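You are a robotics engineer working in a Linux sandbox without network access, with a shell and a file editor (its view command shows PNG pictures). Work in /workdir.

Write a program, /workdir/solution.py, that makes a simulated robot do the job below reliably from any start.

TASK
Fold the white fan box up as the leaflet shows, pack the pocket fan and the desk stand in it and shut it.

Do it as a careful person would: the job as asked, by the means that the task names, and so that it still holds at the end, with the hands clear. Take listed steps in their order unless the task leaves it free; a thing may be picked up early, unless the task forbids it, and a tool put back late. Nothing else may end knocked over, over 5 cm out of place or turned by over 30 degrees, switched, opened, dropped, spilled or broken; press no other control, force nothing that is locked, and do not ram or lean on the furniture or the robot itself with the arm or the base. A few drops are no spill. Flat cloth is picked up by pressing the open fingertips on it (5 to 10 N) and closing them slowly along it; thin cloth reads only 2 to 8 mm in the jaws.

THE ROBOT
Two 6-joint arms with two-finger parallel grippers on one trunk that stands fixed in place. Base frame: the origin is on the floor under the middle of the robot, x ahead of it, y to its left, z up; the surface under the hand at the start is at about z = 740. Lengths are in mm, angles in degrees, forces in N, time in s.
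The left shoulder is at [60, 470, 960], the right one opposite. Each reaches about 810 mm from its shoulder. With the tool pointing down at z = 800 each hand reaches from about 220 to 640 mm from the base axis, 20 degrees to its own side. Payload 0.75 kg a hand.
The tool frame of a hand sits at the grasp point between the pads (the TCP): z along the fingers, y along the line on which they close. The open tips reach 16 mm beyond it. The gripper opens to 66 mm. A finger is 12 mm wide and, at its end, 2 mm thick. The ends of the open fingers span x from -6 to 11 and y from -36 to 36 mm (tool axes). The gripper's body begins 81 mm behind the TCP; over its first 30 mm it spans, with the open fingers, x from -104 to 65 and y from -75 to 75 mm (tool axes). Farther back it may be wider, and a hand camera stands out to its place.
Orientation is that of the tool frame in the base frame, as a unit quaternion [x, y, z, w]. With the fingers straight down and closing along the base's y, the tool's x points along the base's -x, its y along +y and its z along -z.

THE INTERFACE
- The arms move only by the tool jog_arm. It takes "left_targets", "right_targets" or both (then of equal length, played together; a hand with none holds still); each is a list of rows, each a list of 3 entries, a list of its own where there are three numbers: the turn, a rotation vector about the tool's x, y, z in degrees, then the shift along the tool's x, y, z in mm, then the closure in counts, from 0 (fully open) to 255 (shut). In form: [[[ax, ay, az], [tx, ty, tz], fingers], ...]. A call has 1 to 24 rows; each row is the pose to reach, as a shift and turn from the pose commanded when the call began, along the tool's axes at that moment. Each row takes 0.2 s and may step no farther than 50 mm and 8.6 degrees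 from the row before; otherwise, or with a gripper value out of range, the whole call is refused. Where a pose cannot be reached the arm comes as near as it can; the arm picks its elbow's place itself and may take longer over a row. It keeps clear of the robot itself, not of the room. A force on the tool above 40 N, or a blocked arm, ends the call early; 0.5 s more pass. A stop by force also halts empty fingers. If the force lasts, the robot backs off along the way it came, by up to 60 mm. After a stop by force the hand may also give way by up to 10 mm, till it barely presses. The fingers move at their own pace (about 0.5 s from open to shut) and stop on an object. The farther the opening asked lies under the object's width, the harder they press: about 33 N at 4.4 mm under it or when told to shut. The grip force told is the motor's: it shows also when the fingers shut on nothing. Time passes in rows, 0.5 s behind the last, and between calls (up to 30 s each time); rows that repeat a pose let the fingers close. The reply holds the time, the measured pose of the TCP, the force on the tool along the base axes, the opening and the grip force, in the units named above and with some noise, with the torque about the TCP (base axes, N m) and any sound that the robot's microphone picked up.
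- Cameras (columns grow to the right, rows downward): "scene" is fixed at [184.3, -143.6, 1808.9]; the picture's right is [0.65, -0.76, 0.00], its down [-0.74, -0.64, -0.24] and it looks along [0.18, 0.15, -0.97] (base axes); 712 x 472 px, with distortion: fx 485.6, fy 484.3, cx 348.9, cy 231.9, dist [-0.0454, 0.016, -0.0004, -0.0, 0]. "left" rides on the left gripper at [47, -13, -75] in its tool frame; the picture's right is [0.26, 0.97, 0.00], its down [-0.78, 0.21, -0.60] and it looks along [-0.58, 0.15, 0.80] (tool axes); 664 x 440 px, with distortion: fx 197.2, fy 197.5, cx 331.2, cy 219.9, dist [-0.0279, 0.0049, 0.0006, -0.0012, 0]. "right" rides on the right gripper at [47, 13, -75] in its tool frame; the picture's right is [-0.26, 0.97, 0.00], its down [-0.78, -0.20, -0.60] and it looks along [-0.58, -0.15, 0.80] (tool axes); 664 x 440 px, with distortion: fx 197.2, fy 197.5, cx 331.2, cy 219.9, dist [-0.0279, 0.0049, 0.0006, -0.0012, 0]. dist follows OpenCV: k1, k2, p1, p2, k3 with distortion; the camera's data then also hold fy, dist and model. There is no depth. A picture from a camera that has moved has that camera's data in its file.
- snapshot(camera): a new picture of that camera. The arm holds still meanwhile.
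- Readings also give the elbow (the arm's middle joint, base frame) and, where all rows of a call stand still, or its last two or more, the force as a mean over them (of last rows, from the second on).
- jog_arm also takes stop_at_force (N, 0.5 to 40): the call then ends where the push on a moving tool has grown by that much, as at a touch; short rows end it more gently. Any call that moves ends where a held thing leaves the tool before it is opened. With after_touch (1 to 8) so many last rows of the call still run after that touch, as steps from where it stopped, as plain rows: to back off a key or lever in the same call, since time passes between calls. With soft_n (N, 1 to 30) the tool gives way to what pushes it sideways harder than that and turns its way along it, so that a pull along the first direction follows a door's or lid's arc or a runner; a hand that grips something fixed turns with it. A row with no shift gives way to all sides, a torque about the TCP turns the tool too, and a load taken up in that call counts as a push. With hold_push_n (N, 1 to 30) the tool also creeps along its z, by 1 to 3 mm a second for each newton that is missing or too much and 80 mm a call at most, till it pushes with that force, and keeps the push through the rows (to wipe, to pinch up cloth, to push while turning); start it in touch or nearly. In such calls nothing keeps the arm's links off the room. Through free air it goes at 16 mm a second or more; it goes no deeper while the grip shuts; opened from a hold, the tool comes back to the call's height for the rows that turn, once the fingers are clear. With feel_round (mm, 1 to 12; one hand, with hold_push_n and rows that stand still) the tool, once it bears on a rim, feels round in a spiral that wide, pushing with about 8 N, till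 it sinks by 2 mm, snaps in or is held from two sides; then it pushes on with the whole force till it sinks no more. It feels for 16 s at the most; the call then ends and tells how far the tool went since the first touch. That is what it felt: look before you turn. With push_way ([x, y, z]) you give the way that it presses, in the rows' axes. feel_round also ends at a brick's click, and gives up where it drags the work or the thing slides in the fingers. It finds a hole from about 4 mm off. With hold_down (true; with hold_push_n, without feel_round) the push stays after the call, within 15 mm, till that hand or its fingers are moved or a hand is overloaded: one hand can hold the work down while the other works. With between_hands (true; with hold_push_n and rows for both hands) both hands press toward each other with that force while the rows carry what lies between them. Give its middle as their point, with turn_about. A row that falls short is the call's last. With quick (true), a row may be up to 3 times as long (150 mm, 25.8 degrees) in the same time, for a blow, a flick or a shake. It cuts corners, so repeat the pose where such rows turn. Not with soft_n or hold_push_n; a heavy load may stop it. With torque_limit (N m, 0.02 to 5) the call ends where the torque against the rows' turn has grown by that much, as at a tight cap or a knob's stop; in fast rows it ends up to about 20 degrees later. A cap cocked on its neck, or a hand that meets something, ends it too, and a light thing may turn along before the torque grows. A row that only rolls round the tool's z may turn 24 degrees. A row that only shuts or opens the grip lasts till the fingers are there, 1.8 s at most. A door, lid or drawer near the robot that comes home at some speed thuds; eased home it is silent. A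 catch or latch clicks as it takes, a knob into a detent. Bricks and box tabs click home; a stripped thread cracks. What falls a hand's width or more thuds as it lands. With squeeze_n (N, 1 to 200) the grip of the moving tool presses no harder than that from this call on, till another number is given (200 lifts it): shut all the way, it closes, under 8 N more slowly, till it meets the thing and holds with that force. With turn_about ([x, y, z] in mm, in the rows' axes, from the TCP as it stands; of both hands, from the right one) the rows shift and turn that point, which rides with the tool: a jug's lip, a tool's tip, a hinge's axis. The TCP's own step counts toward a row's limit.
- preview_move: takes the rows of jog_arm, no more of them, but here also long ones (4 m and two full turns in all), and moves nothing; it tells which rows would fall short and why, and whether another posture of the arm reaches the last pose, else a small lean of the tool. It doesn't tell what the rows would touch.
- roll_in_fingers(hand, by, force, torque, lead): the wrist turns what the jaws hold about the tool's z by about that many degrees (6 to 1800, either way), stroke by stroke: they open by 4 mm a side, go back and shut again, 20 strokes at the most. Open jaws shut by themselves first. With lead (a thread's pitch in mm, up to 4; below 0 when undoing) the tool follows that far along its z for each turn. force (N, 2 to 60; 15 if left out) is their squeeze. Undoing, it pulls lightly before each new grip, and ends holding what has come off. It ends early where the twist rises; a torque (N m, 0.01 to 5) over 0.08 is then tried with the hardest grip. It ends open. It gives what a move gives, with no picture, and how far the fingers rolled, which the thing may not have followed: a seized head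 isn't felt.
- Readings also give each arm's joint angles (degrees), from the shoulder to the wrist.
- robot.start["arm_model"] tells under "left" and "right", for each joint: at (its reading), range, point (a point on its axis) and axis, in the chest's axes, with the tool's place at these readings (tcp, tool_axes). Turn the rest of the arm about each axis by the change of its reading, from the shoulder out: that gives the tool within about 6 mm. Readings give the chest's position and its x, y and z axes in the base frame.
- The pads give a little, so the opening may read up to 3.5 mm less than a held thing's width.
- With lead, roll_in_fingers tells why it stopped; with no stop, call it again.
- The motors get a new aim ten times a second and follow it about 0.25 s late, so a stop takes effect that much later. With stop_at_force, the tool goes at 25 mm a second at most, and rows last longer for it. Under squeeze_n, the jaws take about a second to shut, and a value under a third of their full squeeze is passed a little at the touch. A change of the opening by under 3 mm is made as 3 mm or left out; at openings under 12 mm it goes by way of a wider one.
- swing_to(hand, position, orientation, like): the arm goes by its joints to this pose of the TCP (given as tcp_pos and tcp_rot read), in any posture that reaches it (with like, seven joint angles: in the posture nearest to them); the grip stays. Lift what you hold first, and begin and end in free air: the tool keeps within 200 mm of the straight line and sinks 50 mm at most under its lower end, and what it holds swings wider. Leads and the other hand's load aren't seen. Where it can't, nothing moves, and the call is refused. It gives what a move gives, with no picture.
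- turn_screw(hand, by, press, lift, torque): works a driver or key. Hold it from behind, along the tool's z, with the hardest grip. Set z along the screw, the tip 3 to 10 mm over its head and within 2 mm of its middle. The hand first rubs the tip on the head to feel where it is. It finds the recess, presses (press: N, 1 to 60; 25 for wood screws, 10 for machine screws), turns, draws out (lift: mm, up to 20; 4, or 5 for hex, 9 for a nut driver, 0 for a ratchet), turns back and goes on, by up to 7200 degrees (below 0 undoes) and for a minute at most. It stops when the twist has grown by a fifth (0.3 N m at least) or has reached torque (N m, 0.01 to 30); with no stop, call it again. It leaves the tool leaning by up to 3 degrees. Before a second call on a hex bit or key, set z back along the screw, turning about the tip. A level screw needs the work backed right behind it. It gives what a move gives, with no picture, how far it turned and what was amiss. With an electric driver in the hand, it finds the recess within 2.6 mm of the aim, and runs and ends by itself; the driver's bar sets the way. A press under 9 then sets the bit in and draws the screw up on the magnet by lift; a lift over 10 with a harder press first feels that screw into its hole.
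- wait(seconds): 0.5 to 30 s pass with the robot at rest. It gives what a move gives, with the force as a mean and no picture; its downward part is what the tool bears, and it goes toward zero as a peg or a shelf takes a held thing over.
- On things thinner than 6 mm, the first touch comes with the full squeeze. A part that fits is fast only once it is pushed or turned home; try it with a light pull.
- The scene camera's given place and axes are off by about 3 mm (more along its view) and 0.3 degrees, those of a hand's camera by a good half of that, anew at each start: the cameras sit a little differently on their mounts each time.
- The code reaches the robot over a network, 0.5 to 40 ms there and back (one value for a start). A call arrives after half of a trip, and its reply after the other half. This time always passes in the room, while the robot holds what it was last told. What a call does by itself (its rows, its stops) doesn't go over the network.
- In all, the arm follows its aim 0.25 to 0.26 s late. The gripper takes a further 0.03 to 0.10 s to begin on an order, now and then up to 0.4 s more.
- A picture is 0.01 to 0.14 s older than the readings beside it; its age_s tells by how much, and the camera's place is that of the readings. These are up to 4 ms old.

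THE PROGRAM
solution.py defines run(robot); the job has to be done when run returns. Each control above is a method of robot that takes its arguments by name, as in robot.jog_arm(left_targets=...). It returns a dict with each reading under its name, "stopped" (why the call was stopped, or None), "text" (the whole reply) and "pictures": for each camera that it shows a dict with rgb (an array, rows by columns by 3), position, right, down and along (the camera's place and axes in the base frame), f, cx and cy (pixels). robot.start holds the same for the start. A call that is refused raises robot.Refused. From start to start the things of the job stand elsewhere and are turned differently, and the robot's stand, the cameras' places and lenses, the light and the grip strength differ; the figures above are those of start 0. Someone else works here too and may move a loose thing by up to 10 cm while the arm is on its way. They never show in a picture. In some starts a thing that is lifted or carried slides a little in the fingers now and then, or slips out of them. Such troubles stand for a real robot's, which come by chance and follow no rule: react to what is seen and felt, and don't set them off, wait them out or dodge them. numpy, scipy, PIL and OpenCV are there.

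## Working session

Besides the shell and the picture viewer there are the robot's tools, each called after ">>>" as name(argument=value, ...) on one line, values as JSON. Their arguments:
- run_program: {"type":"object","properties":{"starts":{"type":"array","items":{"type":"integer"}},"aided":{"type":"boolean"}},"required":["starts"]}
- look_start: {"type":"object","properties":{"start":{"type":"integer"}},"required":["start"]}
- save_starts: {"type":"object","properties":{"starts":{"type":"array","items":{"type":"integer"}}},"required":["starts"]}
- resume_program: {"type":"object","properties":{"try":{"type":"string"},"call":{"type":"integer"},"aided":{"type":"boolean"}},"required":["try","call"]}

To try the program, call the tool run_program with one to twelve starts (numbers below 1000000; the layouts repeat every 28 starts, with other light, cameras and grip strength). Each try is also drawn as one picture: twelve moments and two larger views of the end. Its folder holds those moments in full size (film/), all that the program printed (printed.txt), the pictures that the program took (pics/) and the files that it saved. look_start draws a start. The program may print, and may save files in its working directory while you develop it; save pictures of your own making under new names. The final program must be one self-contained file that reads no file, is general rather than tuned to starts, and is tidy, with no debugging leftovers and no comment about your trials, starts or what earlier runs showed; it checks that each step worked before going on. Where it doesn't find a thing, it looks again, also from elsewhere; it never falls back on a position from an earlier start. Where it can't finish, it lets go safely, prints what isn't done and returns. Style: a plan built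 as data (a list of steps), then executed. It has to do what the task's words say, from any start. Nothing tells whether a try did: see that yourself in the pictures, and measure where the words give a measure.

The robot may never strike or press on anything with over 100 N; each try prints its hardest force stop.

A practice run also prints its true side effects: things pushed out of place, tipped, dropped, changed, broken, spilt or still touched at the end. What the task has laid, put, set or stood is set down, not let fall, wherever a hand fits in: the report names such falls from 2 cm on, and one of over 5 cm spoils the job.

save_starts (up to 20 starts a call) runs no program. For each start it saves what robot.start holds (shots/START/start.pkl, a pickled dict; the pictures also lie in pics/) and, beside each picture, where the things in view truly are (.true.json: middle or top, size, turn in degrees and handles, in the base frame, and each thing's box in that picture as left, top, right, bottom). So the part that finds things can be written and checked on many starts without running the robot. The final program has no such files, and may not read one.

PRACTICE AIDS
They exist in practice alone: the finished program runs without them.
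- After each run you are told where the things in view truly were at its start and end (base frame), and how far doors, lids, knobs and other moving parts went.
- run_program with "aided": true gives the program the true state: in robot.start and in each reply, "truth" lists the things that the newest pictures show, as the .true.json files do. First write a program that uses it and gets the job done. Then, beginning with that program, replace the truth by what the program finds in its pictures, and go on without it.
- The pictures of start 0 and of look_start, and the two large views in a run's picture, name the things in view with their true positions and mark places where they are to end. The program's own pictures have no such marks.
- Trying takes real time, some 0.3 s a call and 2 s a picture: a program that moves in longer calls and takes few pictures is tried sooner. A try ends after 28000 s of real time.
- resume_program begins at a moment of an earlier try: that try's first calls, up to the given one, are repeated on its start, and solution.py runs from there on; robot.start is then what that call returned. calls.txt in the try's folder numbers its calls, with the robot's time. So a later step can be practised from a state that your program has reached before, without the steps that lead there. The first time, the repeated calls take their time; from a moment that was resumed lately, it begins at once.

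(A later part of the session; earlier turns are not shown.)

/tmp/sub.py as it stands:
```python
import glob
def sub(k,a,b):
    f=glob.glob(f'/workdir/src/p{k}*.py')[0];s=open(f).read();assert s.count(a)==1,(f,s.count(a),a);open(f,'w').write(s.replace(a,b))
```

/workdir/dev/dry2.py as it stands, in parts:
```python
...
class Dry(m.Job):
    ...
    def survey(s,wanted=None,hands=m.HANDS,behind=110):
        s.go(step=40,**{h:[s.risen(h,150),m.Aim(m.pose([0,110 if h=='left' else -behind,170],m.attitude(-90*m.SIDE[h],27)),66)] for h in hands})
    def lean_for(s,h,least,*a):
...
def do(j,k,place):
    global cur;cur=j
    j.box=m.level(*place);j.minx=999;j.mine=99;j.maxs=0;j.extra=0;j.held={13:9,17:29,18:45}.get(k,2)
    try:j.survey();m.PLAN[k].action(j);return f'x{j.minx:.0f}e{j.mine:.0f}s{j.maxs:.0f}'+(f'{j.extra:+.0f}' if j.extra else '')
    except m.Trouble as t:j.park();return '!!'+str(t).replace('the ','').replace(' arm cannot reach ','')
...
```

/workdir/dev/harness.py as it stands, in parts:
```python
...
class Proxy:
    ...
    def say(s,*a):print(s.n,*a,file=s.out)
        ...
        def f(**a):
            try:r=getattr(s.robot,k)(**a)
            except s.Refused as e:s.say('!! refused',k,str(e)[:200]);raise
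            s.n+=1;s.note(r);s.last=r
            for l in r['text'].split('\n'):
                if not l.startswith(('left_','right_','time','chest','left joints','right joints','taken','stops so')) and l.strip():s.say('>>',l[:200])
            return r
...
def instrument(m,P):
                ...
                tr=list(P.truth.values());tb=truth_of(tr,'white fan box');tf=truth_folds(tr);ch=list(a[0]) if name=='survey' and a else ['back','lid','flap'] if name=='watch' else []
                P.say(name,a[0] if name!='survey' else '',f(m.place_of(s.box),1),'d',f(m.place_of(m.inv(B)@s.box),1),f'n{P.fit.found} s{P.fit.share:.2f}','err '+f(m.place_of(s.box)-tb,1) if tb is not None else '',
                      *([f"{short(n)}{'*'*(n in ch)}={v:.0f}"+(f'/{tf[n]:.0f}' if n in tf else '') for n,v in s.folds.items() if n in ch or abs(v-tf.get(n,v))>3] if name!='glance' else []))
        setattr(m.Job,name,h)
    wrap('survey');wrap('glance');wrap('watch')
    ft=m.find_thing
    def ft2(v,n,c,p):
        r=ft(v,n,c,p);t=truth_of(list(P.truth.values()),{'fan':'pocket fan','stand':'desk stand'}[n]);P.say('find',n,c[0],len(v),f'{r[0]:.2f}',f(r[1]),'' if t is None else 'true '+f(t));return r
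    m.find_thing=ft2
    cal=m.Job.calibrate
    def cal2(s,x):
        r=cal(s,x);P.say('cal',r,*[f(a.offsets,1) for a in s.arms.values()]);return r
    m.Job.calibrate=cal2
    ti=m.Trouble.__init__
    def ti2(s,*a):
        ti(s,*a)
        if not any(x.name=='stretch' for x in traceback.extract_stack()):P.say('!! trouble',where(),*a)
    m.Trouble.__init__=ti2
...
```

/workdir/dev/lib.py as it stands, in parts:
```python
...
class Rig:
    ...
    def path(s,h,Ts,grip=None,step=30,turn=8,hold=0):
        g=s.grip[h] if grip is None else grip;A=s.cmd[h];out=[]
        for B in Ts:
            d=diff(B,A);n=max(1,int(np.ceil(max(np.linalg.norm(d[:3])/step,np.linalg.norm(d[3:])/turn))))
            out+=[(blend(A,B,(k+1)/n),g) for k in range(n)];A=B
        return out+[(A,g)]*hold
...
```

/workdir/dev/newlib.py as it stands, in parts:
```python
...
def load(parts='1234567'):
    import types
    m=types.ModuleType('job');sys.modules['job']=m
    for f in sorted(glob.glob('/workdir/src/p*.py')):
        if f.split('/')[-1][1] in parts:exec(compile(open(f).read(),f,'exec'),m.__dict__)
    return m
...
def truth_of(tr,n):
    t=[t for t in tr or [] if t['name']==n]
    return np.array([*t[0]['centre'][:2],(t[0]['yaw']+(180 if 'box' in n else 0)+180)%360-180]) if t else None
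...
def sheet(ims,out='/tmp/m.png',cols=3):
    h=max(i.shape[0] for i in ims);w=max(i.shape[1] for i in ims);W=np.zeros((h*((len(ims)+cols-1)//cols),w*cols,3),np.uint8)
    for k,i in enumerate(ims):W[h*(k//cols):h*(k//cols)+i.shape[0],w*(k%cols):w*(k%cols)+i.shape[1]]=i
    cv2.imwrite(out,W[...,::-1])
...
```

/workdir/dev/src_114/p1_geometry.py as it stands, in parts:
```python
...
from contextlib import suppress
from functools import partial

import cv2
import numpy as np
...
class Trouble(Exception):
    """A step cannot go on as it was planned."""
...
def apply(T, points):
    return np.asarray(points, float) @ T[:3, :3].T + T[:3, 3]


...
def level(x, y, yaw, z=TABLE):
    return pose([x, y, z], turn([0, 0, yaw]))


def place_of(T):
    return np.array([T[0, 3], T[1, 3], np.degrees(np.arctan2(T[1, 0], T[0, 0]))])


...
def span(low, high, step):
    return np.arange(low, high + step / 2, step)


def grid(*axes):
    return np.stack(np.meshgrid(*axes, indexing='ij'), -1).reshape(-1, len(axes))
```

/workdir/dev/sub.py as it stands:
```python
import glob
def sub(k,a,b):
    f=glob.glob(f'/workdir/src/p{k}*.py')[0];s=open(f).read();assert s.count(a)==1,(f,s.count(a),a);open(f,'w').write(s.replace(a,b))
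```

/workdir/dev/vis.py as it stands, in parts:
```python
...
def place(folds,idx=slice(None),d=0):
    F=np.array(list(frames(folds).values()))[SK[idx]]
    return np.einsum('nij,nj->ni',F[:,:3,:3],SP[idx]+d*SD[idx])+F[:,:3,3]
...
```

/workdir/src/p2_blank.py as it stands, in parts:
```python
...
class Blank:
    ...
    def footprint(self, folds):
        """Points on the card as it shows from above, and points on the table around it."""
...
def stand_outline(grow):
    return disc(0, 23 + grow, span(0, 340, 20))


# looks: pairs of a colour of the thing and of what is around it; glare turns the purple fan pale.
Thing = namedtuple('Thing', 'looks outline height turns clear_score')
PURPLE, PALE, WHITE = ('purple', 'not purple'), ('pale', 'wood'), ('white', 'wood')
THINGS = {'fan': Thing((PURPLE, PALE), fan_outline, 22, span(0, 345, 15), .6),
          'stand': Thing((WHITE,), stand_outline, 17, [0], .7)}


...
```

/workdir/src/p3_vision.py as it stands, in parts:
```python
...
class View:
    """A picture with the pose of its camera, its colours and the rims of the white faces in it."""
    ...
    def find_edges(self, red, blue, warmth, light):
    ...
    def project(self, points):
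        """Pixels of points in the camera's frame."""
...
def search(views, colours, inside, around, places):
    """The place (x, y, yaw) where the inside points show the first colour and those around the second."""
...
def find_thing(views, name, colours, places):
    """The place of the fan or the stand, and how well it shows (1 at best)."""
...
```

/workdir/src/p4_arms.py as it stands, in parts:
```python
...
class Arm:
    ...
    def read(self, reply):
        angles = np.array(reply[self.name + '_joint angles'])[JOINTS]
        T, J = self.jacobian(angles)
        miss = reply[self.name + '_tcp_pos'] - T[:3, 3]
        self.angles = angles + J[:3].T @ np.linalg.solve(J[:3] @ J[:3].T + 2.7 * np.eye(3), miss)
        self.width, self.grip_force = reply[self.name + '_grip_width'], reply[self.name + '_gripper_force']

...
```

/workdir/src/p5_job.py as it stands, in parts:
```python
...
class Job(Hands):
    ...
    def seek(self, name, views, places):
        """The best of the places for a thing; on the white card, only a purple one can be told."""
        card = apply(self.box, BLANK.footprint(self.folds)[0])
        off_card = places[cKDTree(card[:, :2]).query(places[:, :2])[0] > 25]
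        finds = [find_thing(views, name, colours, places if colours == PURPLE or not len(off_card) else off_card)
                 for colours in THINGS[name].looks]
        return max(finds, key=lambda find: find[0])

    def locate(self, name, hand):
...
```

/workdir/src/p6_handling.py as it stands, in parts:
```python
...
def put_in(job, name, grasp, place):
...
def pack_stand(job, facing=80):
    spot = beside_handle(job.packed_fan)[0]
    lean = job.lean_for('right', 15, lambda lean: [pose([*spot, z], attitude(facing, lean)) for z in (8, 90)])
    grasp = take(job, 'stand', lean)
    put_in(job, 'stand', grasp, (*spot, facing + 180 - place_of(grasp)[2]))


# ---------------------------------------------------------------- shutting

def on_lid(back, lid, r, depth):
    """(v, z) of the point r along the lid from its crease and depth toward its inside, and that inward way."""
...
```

```bash
cd /workdir; cat > dev/standpics.py <<'E'
import sys,re;sys.path.insert(0,'/workdir/dev')
from newlib import *
m=load();ims=[]
for run in sys.argv[1:]:
    run=glob.glob(f'runs/{run}*')[0];n=[int(l.split()[0]) for l in open(run+'/out.txt') if '== 19' in l][0]
    for k in(n-2,n-1,n):
        d=pickle.load(open(f'{run}/shots/{k:04d}.pkl','rb'));p=dict(d['pic']);p['rgb']=cv2.imdecode(p['rgb'],1);v=m.View(d['cam'],p,d['eye'],d['cast'])
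        c=v.project(m.apply(m.inv(v.eye),[[*d['places']['stand'][:2],755]]))[0];S=4 if d['cam']=='scene' else 3
        ims.append(cv2.resize(cv2.getRectSubPix(p['rgb'],(400//S,280//S),tuple(map(float,c))),None,fx=S,fy=S,interpolation=cv2.INTER_CUBIC))
sheet(ims)
E
ulimit -v 2500000; export OMP_NUM_THREADS=1; python3 dev/standpics.py 117_start58 117_start138 117_start122 117_start130 117_start56; grep -h "desk stand" -A12 shots/58*/pics/000_scene.true.json shots/0/pics/000_scene.true.json 2>/dev/null | head -30
```

```text
{"time_s": 0.0, "things": [{"name": "white fan box", "centre": [358.0, 27.0, 741.0], "size": [253.0, 128.0, 3.0], "yaw": 155.0, "tilt": 0, "foot_top_z": [740.0, 743.0], "box": [277, 193, 404, 290]}, {"name": "pocket fan", "centre": [408.0, 374.0, 751.0], "size": [160.0, 76.0, 22.0], "yaw": -42.0, "tilt": 0, "foot_top_z": [740.0, 762.0], "box": [209, 125, 248, 150]}, {"name": "white fan box inside", "top": [357.0, 25.0, 743.0], "size": [226.0, 91.0], "yaw": 155.0}, {"name": "desk stand", "centre": [502.0, -345.0, 748.0], "size": [46.0, 46.0, 17.0], "yaw": -103.0, "tilt": 0, "foot_top_z": [740.0, 757.0], "box": [500, 287, 523, 309]}, {"name": "white fan box inner wall", "centre": [421.0, 163.0, 741.0], "handles": [[428.0, 179.0, 741.0]], "moves": "turns", "axis": [0.91, -0.42, 0.0], "pivot": [410.0, 139.0, 741.0], "now": -0.0, "shut_open": [90.0, 0.0], "box": [261, 154, 367, 214]}, {"name": "white fan box wall top", "centre": [408.0, 136.0, 741.0], "moves": "turns", "axis": [0.91, -0.42, 0.0], "pivot": [407.0, 133.0, 741.0], "now": -0.0, "shut_open": [90.0, 0.0], "box": [269, 172, 367, 217]}, {"name": "white fan box front wall", "centre": [396.0, 109.0, 741.0], "moves": "turns", "axis": [0.91, -0.42, 0.0], "pivot": [385.0, 85.0, 741.0], "now": -0.0, "shut_open":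 [90.0, 0.0], "box": [268, 174, 378, 238]}, {"name": "white fan box right front ear", "centre": [257.0, 173.0, 741.0], "handles": [[270.0, 191.0, 741.0]], "moves": "turns", "axis": [0.91, -0.42, 0.0], "pivot": [244.0, 146.0, 741.0], "now": -0.0, "shut_open": [90.0, 0.0], "box": [250, 217, 276, 248]}, {"name": "white fan box right side", "centre": [219.0, 91.0, 741.0], "moves": "turns", "axis": [0.42, 0.91, 0.0], "pivot": [243.0, 80.0, 741.0], "now": 0.0, "shut_open": [90.0, 0.0], "box": [256, 239, 299, 296]}, {"name": "white fan box left front ear", "centre": [534.0, 44.0, 741.0], "handles": [[534.0, 69.0, 741.0]], "moves": "turns", "axis": [0.91, -0.42, 0.0], "pivot": [523.0, 17.0, 741.0], "now": -0.0, "shut_open": [90.0, 0.0], "box": [369, 165, 399, 194]}, {"name": "white fan box back wall", "centre": [320.0, -56.0, 741.0], "moves": "turns", "axis": [-0.91, 0.42, 0.0], "pivot": [331.0, -32.0, 741.0], "now": -0.0, "shut_open": [90.0, 0.0], "box": [300, 243, 414, 312]}, {"name": "white fan box lid", "centre": [284.0, -133.0, 741.0], "moves": "turns", "axis": [-0.91, 0.42, 0.0], "pivot": [309.0, -80.0, 741.0], "now": -0.0, "shut_open": [90.0, 0.0], "box": [311, 265, 436, 354]}, {"name": "white fan box right lid wing", "centre": [154.0, -77.0, 741.0], "handles": [[133.0, -81.0, 741.0]], "moves": "turns", "axis": [0.42, 0.91, 0.0], "pivot": [173.0, -82.0, 741.0], "now": 0.0, "shut_open": [90.0, 0.0], "box": [307, 313, 321, 332]}, {"name": "white fan box lid flap", "centre": [250.0, -207.0, 741.0], "handles": [[244.0, -220.0, 741.0]], "moves": "turns", "axis": [-0.91, 0.42, 0.0], "pivot": [259.0, -187.0, 741.0], "now": -0.0, "shut_open": [90.0, 0.0], "box": [347, 314, 438, 370]}, {"name": "white fan box right back ear", "centre": [181.0, 9.0, 741.0], "handles": [[175.0, -13.0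, 741.0]], "moves": "turns", "axis": [-0.91, 0.42, 0.0], "pivot": [193.0, 36.0, 741.0], "now": 0.0, "shut_open": [90.0, 0.0], "box": [281, 288, 308, 316]}, {"name": "white fan box left side", "centre": [497.0, -38.0, 741.0], "moves": "turns", "axis": [-0.42, -0.91, 0.0], "pivot": [473.0, -26.0, 741.0], "now": 0.0, "shut_open": [90.0, 0.0], "box": [379, 186, 423, 241]}]}
```

View /tmp/m.png

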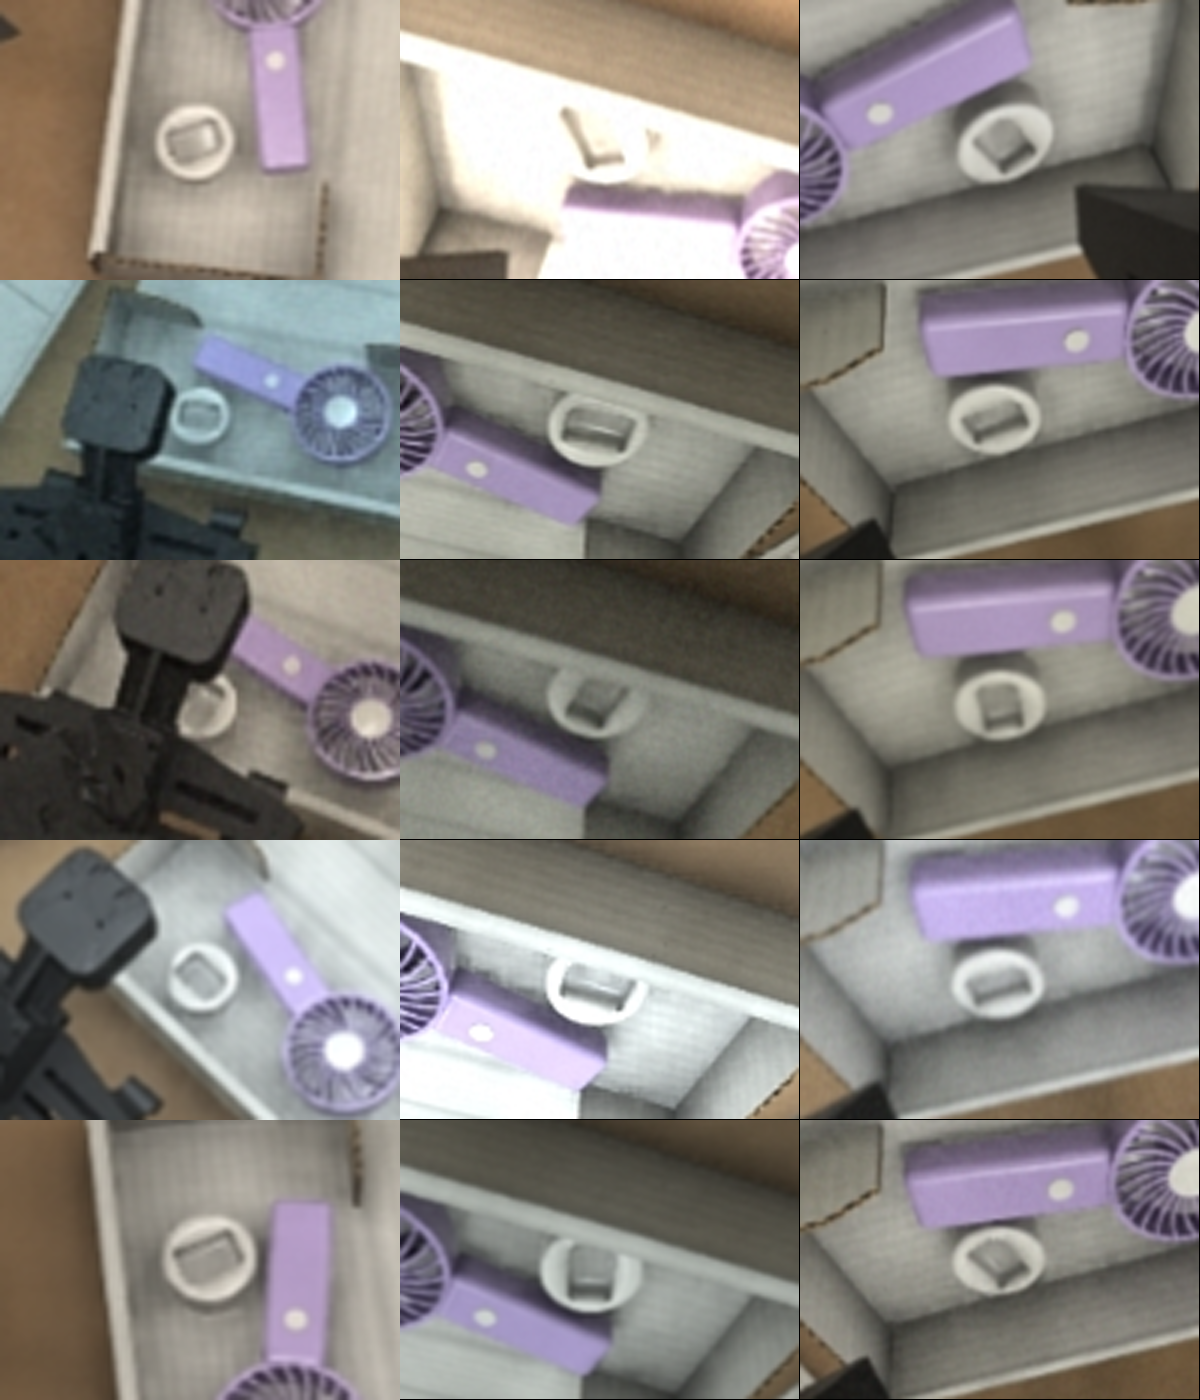

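```bash
cd /workdir; python3 - <<'E'
import sys;sys.path.insert(0,'dev')
from sub import sub
sub(3,"""        self.find_edges(red, blue, warmth, light)
""","""        relief = 20 * np.log(green / cv2.GaussianBlur(green, (0, 0), 4 if camera == 'scene' else 6)) * (light > .35)
        self.colours.update(lit=np.clip(relief, 0, 1), shaded=np.clip(-relief, 0, 1))
        self.find_edges(red, blue, warmth, light)
""")
sub(3,"""FINGER_OUTLINE = ""","""def find_stand_on_card(views, places):
    \"\"\"On the white card the stand shows only as a bright ring between its recess and its shadow.\"\"\"
    def rings(*grows):
        return np.array([(x, y, CARD + THINGS['stand'].height) for grow in grows for x, y in stand_outline(grow)])

    shifts = grid(span(-4, 4, 4), span(-4, 4, 4), [0])
    return search(views, ('lit', 'shaded'), rings(-3.5), rings(-15, 4), (places[:, None] + shifts).reshape(-1, 3))


FINGER_OUTLINE = """)
E
cat > dev/standtest.py <<'E'
import sys,re;sys.path.insert(0,'/workdir/dev')
from newlib import *
m=load()
def view(run,k):
    d=pickle.load(open(f'{run}/shots/{k:04d}.pkl','rb'));p=dict(d['pic']);p['rgb']=cv2.imdecode(p['rgb'],1);return m.View(d['cam'],p,d['eye'],d['cast']),d
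for run in sorted(glob.glob('runs/1*')):
    try:L=open(run+'/out.txt').readlines();n=[int(l.split()[0]) for l in L if '== 19' in l][0];n0=[int(l.split()[0]) for l in L if '== 18' in l][0];vs=[view(run,k) for k in(n-2,n-1,n)];v0=[view(run,k)[0] for k in(n0-2,n0-1,n0)]
    except Exception:continue
    d=vs[0][1];vs=[v for v,_ in vs];pl=d['places']['stand'];near=pl+m.grid(m.span(-20,20,10),m.span(-20,20,10),[0]);tr=truth_of(d['truth'],'desk stand');o=[]
    card=np.c_[m.apply(d['box'],np.c_[m.grid(m.span(-130,130,10),m.span(-280,70,10)),np.zeros(27*36)])[:,:2],np.zeros(27*36)]
    for sel in([0],[1],[2],[0,1,2]):
        s,p=m.find_stand_on_card([vs[i] for i in sel],near);s0,_=m.find_stand_on_card([v0[i] for i in sel],card)
        o.append(f'{s:.2f} e{np.linalg.norm((p-tr)[:2]):.0f} (none {s0:.2f})')
    print(run[5:],*o,sep=' | ',flush=True)
E
ulimit -v 2500000; export OMP_NUM_THREADS=1; time python3 dev/standtest.py
```

```text
101_start10 | 0.71 e1 (none 0.41) | 0.70 e5 (none 0.46) | 0.91 e1 (none 0.51) | 0.85 e1 (none 0.36)
101_start8 | 0.83 e3 (none 0.44) | 0.66 e6 (none 0.52) | 0.88 e3 (none 0.49) | 0.86 e3 (none 0.36)
101_start9 | 0.75 e2 (none 0.49) | 0.58 e2 (none 0.46) | 0.71 e2 (none 0.41) | 0.78 e2 (none 0.41)
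103_start6 | 0.94 e5 (none 0.54) | 0.78 e4 (none 0.47) | 0.81 e5 (none 0.44) | 0.86 e4 (none 0.40)
104_start11 | 0.92 e3 (none 0.43) | 0.56 e4 (none 0.47) | 0.77 e3 (none 0.47) | 0.76 e3 (none 0.35)
104_start13 | 0.97 e6 (none 0.51) | 0.65 e6 (none 0.48) | 0.83 e6 (none 0.48) | 0.88 e6 (none 0.38)
104_start15 | 0.75 e4 (none 0.41) | 0.59 e4 (none 0.46) | 0.85 e4 (none 0.48) | 0.81 e4 (none 0.39)
104_start17 | 0.80 e1 (none 0.44) | 0.70 e1 (none 0.48) | 0.88 e5 (none 0.46) | 0.86 e1 (none 0.39)
104_start18 | 0.74 e4 (none 0.52) | 0.43 e4 (none 0.45) | 0.84 e0 (none 0.49) | 0.69 e4 (none 0.36)
104_start19 | 0.78 e8 (none 0.42) | 0.44 e10 (none 0.50) | 0.72 e8 (none 0.47) | 0.67 e10 (none 0.48)
104_start20 | 0.32 e16 (none 0.39) | 0.49 e8 (none 0.46) | 0.66 e5 (none 0.40) | 0.54 e8 (none 0.31)
109_start23 | 0.74 e1 (none 0.46) | 0.67 e1 (none 0.45) | 0.66 e4 (none 0.53) | 0.74 e1 (none 0.37)
110_start24 | 0.86 e10 (none 0.50) | 0.63 e10 (none 0.47) | 0.77 e10 (none 0.51) | 0.82 e10 (none 0.35)
110_start25 | 0.84 e6 (none 0.57) | 0.63 e6 (none 0.50) | 0.88 e6 (none 0.54) | 0.87 e6 (none 0.39)
110_start26 | 0.81 e1 (none 0.49) | 0.66 e5 (none 0.46) | 0.75 e1 (none 0.47) | 0.80 e3 (none 0.35)
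110_start27 | 0.93 e9 (none 0.45) | 0.67 e6 (none 0.49) | 0.87 e11 (none 0.46) | 0.80 e9 (none 0.41)
117_start122 | 0.38 e34 (none 0.45) | 0.74 e4 (none 0.46) | 0.95 e2 (none 0.48) | 0.58 e3 (none 0.40)
117_start130 | 0.76 e3 (none 0.43) | 0.57 e3 (none 0.48) | 0.74 e3 (none 0.44) | 0.72 e3 (none 0.35)
117_start138 | 0.62 e1 (none 0.34) | 0.65 e4 (none 0.44) | 0.73 e1 (none 0.44) | 0.67 e1 (none 0.34)
117_start56 | 0.94 e3 (none 0.45) | 0.79 e3 (none 0.47) | 0.73 e3 (none 0.58) | 0.91 e3 (none 0.44)
117_start58 | 0.80 e4 (none 0.46) | 0.25 e33 (none 0.50) | 0.79 e2 (none 0.50) | 0.63 e2 (none 0.38)
real	0m10.654s
user	0m10.227s
sys	0m0.224s
```

```bash
cd /workdir; python3 - <<'E'
import sys;sys.path.insert(0,'dev')
from sub import sub
sub(5,'''        """The best of the places for a thing; on the white card, only a purple one can be told."""
        card = apply(self.box, BLANK.footprint(self.folds)[0])
        off_card = places[cKDTree(card[:, :2]).query(places[:, :2])[0] > 25]
        finds = [find_thing(views, name, colours, places if colours == PURPLE or not len(off_card) else off_card)
                 for colours in THINGS[name].looks]
        return max(finds, key=lambda find: find[0])
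''','''        """How well a thing shows at the best of the places, on the table or on the card, and that place."""
        card = apply(self.box, BLANK.footprint(self.folds)[0])
        on_card = cKDTree(card[:, :2]).query(places[:, :2])[0] < 25
        finds = [find_thing(views, name, PURPLE, places)] if name == 'fan' else []
        if name == 'stand' and on_card.any():
            finds.append(find_stand_on_card(views, places[on_card]))
        if not on_card.all():
            finds.append(find_thing(views, name, THINGS[name].on_table, places[~on_card]))
        return max(finds, key=lambda find: find[0])
''')
sub(2,"""# looks: pairs of a colour of the thing and of what is around it; glare turns the purple fan pale.
Thing = namedtuple('Thing', 'looks outline height turns clear_score')
PURPLE, PALE, WHITE = ('purple', 'not purple'), ('pale', 'wood'), ('white', 'wood')
THINGS = {'fan': Thing((PURPLE, PALE), fan_outline, 22, span(0, 345, 15), .6),
          'stand': Thing((WHITE,), stand_outline, 17, [0], .7)}
""","""# Pairs of a thing's colour and the colour around it; glare turns the purple fan pale.
PURPLE, PALE, WHITE = ('purple', 'not purple'), ('pale', 'wood'), ('white', 'wood')
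Thing = namedtuple('Thing', 'on_table outline height turns clear_score')
THINGS = {'fan': Thing(PALE, fan_outline, 22, span(0, 345, 15), .6), 'stand': Thing(WHITE, stand_outline, 17, [0], .7)}
""")
sub(6,"""    put_in(job, 'stand', grasp, (*spot, facing + 180 - place_of(grasp)[2]))
""","""    put_in(job, 'stand', grasp, (*spot, facing + 180 - place_of(grasp)[2]))
    views, near = job.survey(), job.places['stand'] + grid(span(-20, 20, 10), span(-20, 20, 10), [0])
    score, job.places['stand'] = max((find_stand_on_card(some, near) for some in (views, views[-1:])), key=itemgetter(0))
    if score < .5 or (inv(job.box) @ level(*job.places['stand']))[1, 3] > FLAP_V - 17:
        raise Trouble('the stand does not lie in its place in the box')
""")
sub(5,"key=lambda find: find[0])","key=itemgetter(0))")
sub(1,"from functools import partial\n","from functools import partial\nfrom operator import itemgetter\n")
s=open('dev/harness.py').read()
s=s.replace("    m.find_thing=ft2\n","""    m.find_thing=ft2
    fs=m.find_stand_on_card
    def fs2(v,p):
        r=fs(v,p);t=truth_of(list(P.truth.values()),'desk stand');P.say('find stand ring',len(v),f'{r[0]:.2f}',f(r[1]),'' if t is None else 'true '+f(t));return r
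    m.find_stand_on_card=fs2
""")
open('dev/harness.py','w').write(s)
s=open('dev/dry2.py').read()
s=s.replace("def do(","m.find_stand_on_card=lambda v,p:(1,cur.places['stand'])\ndef do(").replace("for h in hands})","for h in hands});return []")
open('dev/dry2.py','w').write(s)
E
ulimit -v 2500000; export OMP_NUM_THREADS=1; python3 dev/dry2.py 1.1 13 18| sed 's/x[0-9]*//g'; dev/go ""
```

```text
13 e54s50 e49s53 e52s51 e63s48 e59s48 e58s52 e56s51 e65s46 e64s51 e59s53 | e61s47
18 e45s63+15 e42s63+5 e46s62+10 e46s64+20 e49s63+20 e50s61+15 e45s61+5 e47s63+15 e42s62+5 e46s62+10 | e48s61+10
```

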